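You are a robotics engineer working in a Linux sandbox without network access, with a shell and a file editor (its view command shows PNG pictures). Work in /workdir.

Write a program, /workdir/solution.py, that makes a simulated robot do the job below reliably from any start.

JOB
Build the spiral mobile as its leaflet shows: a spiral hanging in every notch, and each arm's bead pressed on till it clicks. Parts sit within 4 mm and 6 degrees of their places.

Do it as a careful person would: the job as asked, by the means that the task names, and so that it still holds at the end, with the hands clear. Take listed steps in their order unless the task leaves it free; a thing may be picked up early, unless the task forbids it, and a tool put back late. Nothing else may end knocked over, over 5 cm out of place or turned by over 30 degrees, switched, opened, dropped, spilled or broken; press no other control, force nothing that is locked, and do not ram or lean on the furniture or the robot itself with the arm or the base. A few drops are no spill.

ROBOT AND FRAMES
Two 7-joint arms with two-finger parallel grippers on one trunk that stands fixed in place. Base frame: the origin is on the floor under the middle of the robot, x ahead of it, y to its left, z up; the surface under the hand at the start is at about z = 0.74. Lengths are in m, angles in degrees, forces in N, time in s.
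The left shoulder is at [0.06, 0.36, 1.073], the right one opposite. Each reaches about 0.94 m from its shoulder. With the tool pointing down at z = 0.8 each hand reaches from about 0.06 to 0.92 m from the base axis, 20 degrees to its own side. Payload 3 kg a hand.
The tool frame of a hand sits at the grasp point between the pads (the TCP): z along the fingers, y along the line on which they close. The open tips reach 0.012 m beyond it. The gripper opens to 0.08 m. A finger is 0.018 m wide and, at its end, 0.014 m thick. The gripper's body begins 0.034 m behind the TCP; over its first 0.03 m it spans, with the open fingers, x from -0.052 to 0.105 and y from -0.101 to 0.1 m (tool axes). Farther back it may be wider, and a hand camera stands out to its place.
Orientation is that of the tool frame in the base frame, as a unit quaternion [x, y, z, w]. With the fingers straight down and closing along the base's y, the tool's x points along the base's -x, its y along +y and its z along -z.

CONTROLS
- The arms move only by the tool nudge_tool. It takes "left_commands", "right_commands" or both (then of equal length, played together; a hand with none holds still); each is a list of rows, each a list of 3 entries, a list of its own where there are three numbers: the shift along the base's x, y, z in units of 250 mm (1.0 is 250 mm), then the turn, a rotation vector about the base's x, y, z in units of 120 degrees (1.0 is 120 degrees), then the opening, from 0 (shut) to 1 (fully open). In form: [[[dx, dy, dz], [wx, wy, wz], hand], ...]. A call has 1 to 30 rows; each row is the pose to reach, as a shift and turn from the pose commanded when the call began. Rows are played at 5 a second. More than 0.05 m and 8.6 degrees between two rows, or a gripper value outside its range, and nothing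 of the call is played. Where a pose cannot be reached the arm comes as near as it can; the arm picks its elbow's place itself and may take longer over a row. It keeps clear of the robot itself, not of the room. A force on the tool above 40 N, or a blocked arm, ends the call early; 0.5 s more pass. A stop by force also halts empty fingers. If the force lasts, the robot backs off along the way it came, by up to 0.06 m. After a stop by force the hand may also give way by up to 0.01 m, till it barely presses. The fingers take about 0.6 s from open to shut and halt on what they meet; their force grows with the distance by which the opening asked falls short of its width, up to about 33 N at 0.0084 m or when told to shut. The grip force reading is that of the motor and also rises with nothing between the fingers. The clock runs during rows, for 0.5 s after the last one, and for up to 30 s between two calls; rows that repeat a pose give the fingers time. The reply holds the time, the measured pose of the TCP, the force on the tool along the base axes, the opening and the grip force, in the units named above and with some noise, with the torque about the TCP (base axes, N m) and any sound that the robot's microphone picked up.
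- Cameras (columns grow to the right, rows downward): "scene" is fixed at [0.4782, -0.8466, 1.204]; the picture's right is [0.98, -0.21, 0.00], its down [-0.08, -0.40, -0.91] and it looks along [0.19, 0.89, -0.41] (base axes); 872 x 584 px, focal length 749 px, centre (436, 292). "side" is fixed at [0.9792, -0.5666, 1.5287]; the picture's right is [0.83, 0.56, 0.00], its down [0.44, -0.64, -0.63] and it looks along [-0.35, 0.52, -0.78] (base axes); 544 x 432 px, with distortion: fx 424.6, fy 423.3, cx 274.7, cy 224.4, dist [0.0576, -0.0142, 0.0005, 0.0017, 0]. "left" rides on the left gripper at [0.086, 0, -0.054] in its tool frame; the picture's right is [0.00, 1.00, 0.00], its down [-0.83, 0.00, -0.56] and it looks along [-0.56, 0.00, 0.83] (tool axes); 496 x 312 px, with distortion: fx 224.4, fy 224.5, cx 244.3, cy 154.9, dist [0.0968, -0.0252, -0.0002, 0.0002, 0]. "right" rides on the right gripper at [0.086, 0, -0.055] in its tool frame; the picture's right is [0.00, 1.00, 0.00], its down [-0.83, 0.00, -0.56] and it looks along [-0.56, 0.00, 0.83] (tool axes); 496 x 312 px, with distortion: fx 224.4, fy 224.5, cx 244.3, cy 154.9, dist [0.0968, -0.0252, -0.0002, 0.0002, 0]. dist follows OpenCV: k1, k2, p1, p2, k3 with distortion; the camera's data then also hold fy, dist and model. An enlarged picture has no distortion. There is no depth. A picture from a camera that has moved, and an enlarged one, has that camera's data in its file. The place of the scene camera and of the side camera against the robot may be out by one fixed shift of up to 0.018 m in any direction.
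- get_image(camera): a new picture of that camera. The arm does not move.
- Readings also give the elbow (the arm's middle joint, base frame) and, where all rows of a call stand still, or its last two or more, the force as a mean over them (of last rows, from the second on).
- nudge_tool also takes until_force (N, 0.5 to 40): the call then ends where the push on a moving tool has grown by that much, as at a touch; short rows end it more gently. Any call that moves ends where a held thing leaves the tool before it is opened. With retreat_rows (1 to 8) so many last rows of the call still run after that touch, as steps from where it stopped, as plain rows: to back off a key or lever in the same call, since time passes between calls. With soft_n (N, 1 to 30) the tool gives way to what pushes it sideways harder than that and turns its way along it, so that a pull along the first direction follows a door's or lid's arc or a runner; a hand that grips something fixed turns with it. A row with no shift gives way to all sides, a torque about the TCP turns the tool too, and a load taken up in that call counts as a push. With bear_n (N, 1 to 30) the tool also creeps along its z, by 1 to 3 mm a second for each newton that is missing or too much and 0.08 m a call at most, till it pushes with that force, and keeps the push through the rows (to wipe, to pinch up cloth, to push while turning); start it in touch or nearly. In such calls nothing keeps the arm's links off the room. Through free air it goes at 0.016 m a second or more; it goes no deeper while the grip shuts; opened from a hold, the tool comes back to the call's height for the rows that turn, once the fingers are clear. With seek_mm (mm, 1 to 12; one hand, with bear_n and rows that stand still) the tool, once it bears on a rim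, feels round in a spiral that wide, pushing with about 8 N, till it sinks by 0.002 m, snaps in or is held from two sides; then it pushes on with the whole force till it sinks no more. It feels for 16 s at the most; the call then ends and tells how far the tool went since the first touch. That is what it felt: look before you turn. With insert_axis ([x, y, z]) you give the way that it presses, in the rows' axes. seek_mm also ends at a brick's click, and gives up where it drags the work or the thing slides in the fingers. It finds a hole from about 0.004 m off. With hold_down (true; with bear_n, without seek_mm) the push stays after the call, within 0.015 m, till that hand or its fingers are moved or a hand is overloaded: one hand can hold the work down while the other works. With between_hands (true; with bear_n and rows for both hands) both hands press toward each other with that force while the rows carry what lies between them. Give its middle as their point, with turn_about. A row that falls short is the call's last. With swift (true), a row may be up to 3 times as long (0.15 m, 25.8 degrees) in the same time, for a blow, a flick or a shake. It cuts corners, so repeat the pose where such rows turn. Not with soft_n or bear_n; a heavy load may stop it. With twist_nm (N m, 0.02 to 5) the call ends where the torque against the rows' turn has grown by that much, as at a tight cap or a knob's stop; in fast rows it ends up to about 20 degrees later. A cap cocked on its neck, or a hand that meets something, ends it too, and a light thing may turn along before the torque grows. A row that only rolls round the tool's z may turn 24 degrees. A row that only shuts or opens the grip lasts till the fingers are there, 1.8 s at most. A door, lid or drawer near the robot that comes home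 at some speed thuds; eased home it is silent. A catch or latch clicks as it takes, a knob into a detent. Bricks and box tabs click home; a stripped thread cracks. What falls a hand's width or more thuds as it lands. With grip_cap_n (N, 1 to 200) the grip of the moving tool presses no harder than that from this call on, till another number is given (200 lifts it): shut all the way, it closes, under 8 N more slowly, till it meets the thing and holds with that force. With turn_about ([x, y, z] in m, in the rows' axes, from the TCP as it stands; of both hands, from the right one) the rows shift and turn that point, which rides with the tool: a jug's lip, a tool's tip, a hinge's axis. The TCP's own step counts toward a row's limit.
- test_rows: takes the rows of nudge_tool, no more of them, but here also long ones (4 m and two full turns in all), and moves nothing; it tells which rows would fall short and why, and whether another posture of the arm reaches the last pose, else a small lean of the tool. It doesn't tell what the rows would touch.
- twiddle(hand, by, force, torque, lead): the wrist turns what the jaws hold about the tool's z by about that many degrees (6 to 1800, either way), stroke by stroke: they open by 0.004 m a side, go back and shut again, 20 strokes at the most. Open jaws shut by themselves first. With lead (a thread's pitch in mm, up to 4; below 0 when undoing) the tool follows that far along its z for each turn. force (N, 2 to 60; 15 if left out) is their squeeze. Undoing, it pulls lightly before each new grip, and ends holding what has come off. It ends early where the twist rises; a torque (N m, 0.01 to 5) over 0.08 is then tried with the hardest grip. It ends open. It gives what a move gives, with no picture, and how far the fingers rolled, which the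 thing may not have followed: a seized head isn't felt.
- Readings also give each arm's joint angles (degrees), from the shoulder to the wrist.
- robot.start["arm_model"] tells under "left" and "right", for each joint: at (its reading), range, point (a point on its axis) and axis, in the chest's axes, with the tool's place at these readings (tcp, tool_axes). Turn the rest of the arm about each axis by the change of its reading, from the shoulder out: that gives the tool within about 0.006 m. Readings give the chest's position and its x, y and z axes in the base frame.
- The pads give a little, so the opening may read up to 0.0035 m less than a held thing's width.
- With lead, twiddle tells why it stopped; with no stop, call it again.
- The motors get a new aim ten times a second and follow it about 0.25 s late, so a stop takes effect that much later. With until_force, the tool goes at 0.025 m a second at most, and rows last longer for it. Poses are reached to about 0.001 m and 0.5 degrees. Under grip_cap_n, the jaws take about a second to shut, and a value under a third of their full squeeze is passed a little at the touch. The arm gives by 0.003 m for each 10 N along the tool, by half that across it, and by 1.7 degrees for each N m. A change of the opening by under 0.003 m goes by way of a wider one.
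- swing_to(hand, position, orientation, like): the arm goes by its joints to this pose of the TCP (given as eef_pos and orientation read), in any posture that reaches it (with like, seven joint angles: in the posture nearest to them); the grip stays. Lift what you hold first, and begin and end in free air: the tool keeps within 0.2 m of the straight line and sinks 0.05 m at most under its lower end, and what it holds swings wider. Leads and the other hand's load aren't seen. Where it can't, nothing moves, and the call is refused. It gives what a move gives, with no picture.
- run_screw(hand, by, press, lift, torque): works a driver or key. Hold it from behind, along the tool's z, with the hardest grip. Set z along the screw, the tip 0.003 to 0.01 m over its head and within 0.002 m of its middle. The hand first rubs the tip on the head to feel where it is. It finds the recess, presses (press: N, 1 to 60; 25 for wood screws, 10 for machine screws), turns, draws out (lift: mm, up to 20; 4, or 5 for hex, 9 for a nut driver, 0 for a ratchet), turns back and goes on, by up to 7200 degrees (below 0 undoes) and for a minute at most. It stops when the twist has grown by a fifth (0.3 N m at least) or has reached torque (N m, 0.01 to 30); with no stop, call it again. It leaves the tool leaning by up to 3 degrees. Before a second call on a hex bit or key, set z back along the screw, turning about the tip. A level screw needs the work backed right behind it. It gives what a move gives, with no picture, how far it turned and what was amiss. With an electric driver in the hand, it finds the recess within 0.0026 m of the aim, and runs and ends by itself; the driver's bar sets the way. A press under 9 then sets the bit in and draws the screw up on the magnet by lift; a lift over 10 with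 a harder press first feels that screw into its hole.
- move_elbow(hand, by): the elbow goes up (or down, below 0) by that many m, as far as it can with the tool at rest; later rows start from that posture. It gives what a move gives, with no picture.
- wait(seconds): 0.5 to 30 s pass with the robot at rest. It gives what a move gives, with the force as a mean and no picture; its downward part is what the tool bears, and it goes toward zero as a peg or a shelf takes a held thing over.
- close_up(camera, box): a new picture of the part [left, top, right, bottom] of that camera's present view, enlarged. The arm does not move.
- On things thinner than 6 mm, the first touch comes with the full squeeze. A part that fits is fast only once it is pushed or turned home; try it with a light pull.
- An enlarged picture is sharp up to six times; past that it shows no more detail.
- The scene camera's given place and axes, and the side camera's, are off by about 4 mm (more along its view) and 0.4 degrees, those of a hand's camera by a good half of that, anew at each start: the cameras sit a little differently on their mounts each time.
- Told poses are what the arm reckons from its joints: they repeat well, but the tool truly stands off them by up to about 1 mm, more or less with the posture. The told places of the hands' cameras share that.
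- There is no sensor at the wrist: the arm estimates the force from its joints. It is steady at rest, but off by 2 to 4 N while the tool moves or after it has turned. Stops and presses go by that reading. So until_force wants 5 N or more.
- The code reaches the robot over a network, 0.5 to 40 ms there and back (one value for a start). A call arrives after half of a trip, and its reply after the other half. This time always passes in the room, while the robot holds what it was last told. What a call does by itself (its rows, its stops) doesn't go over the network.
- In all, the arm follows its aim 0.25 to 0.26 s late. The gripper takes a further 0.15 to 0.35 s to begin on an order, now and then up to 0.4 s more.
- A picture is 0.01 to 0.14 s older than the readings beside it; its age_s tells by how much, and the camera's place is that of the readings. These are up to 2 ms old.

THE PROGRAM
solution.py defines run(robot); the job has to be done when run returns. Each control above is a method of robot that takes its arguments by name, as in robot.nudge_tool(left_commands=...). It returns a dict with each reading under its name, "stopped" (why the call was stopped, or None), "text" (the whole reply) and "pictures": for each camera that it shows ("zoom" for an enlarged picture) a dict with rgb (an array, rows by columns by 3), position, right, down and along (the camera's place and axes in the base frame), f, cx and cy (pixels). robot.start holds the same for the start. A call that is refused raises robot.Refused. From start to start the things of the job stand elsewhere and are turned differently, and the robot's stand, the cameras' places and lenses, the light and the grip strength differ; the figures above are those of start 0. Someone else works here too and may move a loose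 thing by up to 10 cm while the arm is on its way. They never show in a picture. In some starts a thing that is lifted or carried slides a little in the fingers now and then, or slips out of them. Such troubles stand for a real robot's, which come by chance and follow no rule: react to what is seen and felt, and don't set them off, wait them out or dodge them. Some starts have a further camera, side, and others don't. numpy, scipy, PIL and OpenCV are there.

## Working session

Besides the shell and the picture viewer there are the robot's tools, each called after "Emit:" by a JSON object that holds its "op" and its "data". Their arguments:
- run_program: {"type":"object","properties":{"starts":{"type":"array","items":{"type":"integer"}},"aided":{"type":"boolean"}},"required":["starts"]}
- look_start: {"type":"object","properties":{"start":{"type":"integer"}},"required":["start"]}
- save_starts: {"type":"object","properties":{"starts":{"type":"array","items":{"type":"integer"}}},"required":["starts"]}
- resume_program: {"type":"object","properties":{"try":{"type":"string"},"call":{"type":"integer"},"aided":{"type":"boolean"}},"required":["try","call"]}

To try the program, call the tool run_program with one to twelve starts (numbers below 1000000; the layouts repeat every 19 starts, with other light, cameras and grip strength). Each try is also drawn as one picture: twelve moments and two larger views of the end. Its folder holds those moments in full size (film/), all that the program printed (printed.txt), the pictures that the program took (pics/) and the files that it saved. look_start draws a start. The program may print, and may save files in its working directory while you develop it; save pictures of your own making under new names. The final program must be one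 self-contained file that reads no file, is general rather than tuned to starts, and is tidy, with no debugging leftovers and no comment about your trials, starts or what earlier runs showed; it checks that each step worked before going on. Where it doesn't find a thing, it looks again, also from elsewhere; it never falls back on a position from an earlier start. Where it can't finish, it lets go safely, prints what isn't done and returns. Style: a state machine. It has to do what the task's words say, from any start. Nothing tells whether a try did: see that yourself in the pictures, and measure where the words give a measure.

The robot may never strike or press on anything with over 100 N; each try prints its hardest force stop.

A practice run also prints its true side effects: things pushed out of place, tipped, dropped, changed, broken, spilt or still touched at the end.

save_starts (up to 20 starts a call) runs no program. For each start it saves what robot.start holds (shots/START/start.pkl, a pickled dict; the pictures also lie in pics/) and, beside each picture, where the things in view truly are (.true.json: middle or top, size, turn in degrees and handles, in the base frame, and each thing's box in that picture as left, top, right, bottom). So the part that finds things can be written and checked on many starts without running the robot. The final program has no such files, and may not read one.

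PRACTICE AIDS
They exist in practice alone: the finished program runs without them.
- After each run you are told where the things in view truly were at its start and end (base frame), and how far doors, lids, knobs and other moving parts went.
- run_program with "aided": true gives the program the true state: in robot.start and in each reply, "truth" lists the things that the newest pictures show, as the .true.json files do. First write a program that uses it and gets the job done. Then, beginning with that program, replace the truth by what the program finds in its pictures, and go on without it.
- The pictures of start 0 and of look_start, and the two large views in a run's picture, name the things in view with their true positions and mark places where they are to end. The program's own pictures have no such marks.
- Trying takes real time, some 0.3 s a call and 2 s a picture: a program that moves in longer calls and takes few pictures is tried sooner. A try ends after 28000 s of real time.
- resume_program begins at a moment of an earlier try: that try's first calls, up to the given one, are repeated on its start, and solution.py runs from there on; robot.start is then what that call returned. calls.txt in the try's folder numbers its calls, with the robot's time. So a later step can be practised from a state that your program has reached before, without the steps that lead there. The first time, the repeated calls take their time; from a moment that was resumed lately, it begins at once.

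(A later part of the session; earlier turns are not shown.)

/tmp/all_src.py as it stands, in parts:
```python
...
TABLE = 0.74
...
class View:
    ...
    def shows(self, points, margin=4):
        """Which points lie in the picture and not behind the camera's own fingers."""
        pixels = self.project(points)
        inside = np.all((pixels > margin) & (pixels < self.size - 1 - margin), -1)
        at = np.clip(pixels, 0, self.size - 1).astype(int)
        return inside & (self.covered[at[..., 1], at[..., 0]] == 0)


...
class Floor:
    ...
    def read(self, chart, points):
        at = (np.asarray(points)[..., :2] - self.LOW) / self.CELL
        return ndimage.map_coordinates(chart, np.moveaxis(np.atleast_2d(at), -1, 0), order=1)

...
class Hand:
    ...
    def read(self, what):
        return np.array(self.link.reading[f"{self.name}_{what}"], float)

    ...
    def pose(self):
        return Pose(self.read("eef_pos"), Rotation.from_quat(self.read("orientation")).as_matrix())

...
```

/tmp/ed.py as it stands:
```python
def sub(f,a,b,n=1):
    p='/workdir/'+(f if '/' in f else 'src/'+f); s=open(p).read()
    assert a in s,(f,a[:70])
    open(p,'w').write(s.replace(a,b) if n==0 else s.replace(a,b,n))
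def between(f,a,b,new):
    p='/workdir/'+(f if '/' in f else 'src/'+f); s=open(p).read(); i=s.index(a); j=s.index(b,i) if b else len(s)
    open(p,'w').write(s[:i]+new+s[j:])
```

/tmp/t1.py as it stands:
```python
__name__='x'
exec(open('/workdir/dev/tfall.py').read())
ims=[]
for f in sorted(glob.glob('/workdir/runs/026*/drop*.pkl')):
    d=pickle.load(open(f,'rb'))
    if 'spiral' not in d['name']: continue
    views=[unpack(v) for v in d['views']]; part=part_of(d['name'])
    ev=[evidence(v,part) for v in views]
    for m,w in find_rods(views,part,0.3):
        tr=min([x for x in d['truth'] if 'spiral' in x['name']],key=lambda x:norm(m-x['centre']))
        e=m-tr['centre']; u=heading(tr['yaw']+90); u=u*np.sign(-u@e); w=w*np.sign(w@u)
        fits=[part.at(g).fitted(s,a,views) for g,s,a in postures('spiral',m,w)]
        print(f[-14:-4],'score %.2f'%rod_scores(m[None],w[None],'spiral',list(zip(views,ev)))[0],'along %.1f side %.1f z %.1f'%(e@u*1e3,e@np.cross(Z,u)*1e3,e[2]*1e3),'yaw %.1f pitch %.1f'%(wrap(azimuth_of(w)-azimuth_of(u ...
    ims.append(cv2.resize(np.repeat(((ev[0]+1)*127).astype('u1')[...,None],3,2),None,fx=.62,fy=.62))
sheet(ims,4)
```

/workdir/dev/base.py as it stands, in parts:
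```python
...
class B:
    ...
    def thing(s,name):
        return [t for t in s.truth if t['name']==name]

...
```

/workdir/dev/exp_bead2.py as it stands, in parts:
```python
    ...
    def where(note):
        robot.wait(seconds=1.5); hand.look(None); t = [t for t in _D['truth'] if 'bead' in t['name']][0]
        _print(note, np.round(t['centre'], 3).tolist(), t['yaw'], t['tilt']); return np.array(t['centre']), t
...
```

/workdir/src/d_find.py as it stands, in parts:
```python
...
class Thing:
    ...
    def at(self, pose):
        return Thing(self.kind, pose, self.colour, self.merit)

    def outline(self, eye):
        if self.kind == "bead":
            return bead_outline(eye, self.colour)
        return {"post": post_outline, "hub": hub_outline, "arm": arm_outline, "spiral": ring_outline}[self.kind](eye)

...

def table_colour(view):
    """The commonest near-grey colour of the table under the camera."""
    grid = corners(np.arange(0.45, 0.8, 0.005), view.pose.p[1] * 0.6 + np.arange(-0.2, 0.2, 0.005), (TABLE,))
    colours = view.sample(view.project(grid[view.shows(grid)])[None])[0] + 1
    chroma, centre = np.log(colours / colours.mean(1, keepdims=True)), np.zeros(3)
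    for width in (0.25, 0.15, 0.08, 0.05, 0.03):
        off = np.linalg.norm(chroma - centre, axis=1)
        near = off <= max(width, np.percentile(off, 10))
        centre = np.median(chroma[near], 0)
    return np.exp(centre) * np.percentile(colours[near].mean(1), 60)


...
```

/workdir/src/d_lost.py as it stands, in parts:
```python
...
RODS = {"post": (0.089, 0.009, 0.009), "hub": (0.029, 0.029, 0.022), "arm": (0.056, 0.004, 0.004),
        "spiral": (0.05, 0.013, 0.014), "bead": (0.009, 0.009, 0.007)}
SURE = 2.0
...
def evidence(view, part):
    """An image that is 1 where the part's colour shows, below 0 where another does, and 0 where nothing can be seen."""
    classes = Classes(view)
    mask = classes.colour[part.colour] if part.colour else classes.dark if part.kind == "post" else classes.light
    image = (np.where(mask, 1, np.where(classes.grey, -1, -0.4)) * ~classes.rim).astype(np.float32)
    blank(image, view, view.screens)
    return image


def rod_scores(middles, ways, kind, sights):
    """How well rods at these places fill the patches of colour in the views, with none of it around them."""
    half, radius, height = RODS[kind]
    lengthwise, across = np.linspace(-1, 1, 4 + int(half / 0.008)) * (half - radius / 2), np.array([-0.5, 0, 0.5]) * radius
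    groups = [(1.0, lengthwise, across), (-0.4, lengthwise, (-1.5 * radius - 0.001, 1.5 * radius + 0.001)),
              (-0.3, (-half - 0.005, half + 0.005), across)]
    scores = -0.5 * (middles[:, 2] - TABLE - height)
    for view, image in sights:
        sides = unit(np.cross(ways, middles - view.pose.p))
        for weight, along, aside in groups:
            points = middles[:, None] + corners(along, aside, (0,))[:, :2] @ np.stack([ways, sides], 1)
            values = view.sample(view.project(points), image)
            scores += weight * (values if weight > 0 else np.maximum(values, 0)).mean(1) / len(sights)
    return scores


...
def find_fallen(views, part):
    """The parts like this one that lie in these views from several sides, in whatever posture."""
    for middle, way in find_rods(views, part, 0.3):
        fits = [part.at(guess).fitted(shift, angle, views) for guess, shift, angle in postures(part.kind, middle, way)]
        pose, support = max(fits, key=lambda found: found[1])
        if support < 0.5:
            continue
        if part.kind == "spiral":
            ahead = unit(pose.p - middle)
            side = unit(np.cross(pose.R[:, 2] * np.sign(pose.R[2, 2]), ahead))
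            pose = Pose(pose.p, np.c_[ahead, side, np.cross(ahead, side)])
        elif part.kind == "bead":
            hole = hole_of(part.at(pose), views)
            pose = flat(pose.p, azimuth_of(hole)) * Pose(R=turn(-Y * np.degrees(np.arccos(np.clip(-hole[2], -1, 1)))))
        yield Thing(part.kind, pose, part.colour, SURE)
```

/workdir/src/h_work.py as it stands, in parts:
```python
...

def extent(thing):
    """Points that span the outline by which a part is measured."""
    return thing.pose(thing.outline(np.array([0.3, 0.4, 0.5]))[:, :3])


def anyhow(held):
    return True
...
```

View /tmp/m.png

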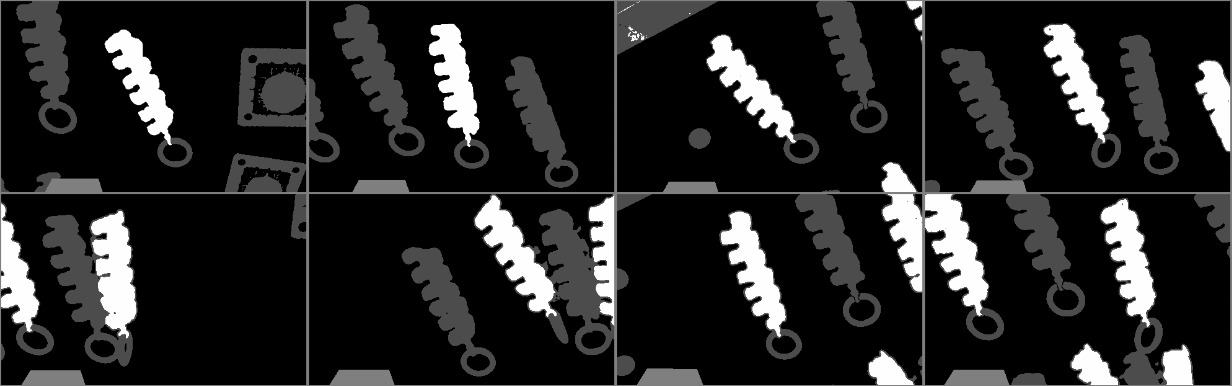

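```bash
cd /workdir; python3 - <<'E'
exec(open('/workdir/dev/ed.py').read())
sub('d_lost.py','''    image = (np.where(mask''','''    if part.kind == "spiral":
        size = int(view.f * 0.013 / (view.pose.p[2] - TABLE)) | 1
        mask = cv2.morphologyEx(mask.astype(np.uint8), cv2.MORPH_CLOSE, cv2.getStructuringElement(cv2.MORPH_ELLIPSE, (size, size)))
    image = (np.where(mask''')
sub('d_lost.py','''np.array([-0.5, 0, 0.5]) * radius
    groups = [(1.0, lengthwise, across), (-0.4, lengthwise, (-1.5 * radius - 0.001, 1.5 * radius + 0.001)),
              (-0.3, (-half - 0.005, half + 0.005), across)]
    scores = -0.5 * (middles[:, 2] - TABLE - height)''','''np.array([-0.7, 0, 0.7]) * radius
    groups = [(1.0, lengthwise, across), (-0.4, lengthwise, np.outer((-1, 1), radius + np.array([0.001, 0.004])).ravel()),
              (-0.3, np.outer((-1, 1), half + np.array([0.002, 0.006])).ravel(), across)]
    scores = -1.5 * (middles[:, 2] - TABLE - height)''')
sub('d_lost.py','"spiral": (0.05, 0.013, 0.014)','"spiral": (0.05, 0.0135, 0.014)')
sub('d_lost.py','''        if support < 0.5:
            continue''','''        if support < (0.65 if part.kind == "post" else 0.5) or not any(view.shows(extent(part.at(pose))).mean() > 0.7 for view in views):
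            continue''')
sub('h_work.py','''def extent(thing):
    """Points that span the outline by which a part is measured."""
    return thing.pose(thing.outline(np.array([0.3, 0.4, 0.5]))[:, :3])


''','')
sub('d_find.py','''def table_colour(view):''','''def extent(thing):
    """Points that span the outline by which a part is measured."""
    return thing.pose(thing.outline(np.array([0.3, 0.4, 0.5]))[:, :3])


def table_colour(view):''')
E
python3 /tmp/t1.py | awk '$3>0.45'; python3 dev/tfall.py '026*/drop*' | cut -c1-200
```

```text
t22/drop09 score 0.94 along -20.4 side -1.0 z -1.2 yaw 0.1 pitch 1.2 [0.94, 0.91, 0.26, 0.88]
t22/drop10 score 0.91 along -25.4 side -0.6 z 1.5 yaw -1.0 pitch 5.4 [0.97, 0.98, 0.19, 0.32]
t22/drop11 score 0.85 along -18.8 side -0.2 z -0.6 yaw 3.9 pitch 2.1 [0.98, 0.96, 0.35, 0.98]
t22/drop11 score 0.61 along -77.6 side 6.5 z 22.0 yaw 6.1 pitch -37.7 [0.23, 0.46, 0.46, 0.39]
t22/drop12 score 0.90 along -25.0 side -0.7 z -1.1 yaw -2.9 pitch 1.4 [0.51, 0.12, 0.9, 0.91]
t22/drop12 score 0.67 along -31.5 side -2.0 z 1.5 yaw -3.7 pitch -5.5 [0.0, 0.38, 0.29, 0.0]
t29/drop09 score 0.90 along -0.5 side -21.6 z 0.1 yaw -88.8 pitch -6.4 [0.0, 0.0, 0.0, 0.0]
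t29/drop09 score 0.72 along -19.2 side 2.9 z -0.0 yaw 2.2 pitch 3.1 [0.91, 0.93, 0.28, 0.35]
t29/drop10 score 0.90 along -0.3 side -22.4 z 1.2 yaw -87.4 pitch -8.1 [0.0, 0.0, 0.0, 0.0]
t29/drop11 score 0.85 along -26.0 side 0.2 z -0.7 yaw 1.7 pitch 2.1 [0.93, 0.94, 0.2, 0.91]
t29/drop11 score 0.48 along -31.2 side -1.9 z 3.8 yaw -0.4 pitch -9.2 [0.2, 0.22, 0.0, 0.0]
t29/drop11 score 0.64 along -8.2 side -65.8 z 20.1 yaw -90.0 pitch 37.9 [0.23, 0.26, 0.35, 0.18]
t29/drop12 score 0.92 along -20.0 side 0.7 z 0.0 yaw 0.0 pitch 1.3 [0.92, 0.15, 0.91, 0.91]
t29/drop12 score 0.89 along -17.4 side 0.7 z -0.0 yaw 2.9 pitch 2.0 [0.94, 0.95, 0.32, 0.96]
t29/drop12 score 0.55 along -3.5 side -29.9 z 1.2 yaw 90.0 pitch -8.2 [0.0, 0.0, 0.0, 0.0]
t29/drop12 score 0.50 along -0.2 side -73.9 z 22.1 yaw -64.5 pitch 40.9 [0.24, 0.22, 0.14, 0.2]
art22/drop00 post 0.9s z=0.748 err=[-1  0 -1] x^=89 tip=90/90
art22/drop01 hub 2.6s z=0.761 err=[-1  0 -1] x^=0 tip=1/0
art22/drop02 arm 1.5s z=0.761 err=[-1  0  1] x^=-1 tip=1/90 | z=0.748 err=[-2  1  0] x^=-5 tip=5/86 | z=0.761 err=[-1  1  1] x^=-1 tip=1/90 | z=0.761 err=[-2  1  1] x^=-1 tip=1/90
art22/drop03 arm 1.5s z=0.759 err=[-1  1 -1] x^=-0 tip=0/90 | z=0.759 err=[-1  0 -1] x^=-0 tip=0/90 | z=0.743 err=[-1  1 -1] x^=-0 tip=0/90
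art22/drop04 arm 1.7s z=0.762 err=[-1  1 -1] x^=3 tip=3/93 | z=0.747 err=[ 0  1 -1] x^=-5 tip=5/86 | z=0.759 err=[-1  1 -1] x^=-0 tip=0/90 | z=0.743 err=[-1  1 -1] x^=0 tip=0/90
art22/drop05 green bead 0.5s z=0.749 err=[-1  2  0] x^=35 tip=145/143
art22/drop06 blue bead 0.2s z=0.750 err=None x^=0 tip=0/None
art22/drop07 yellow bead 0.3s z=0.749 err=None x^=35 tip=145/None
art22/drop08 purple bead 0.4s z=0.745 err=None x^=0 tip=0/None
art22/drop09 purple spiral 0.7s z=0.753 err=[ 0 -1 -1] x^=1 tip=1/90
art22/drop10 green spiral 0.8s z=0.755 err=[ 0 -1  1] x^=-2 tip=2/90
art22/drop11 orange spiral 1.2s z=0.753 err=[-1  0 -1] x^=0 tip=1/90
art22/drop12 orange spiral 1.0s z=0.753 err=[-1 -1 -1] x^=1 tip=45/90
art22/drop13 hub 2.4s z=0.762 err=[0 1 0] x^=-0 tip=180/180
art29/drop00 hub 2.5s z=0.763 err=[ 0 -1  1] x^=1 tip=1/0
art29/drop01 post 1.3s z=0.750 err=[0 0 1] x^=88 tip=90/90
art29/drop02 arm 1.7s z=0.761 err=[0 0 1] x^=-0 tip=0/90 | z=0.761 err=[0 0 1] x^=-0 tip=0/90 | z=0.763 err=[0 0 1] x^=-18 tip=18/73
art29/drop03 arm 1.8s z=0.759 err=[ 1 -1 -1] x^=0 tip=0/90 | z=0.755 err=[ 1 -1 -2] x^=-12 tip=12/78 | z=0.759 err=[ 0  0 -1] x^=-0 tip=0/90 | z=0.758 err=[ 2  0 -2] x^=0 tip=0/90
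art29/drop04 arm 1.8s z=0.761 err=[0 0 1] x^=12 tip=12/103 | z=0.761 err=[0 0 1] x^=-1 tip=1/90 | z=0.758 err=[-1  0  1] x^=-13 tip=13/78 | z=0.761 err=[-1  0  1] x^=-1 tip=1/90
art29/drop05 green bead 0.3s z=0.748 err=[ 0 -1 -1] x^=0 tip=0/0
art29/drop06 blue bead 0.2s z=0.748 err=None x^=0 tip=0/None
art29/drop07 yellow bead 0.2s z=0.747 err=None x^=0 tip=0/None
art29/drop08 purple bead 0.2s z=0.748 err=None x^=0 tip=0/None
art29/drop09 orange spiral 0.8s z=0.757 err=[-1  1  1] x^=1 tip=89/88 | z=0.754 err=[0 3 0] x^=-0 tip=1/90
art29/drop10 orange spiral 0.8s 
art29/drop11 orange spiral 1.2s z=0.753 err=[-1  0 -1] x^=0 tip=1/90
art29/drop12 orange spiral 1.6s z=0.754 err=[-1  1  0] x^=0 tip=45/90 | z=0.754 err=[0 1 0] x^=-1 tip=1/90
art29/drop13 hub 0.2s 
```

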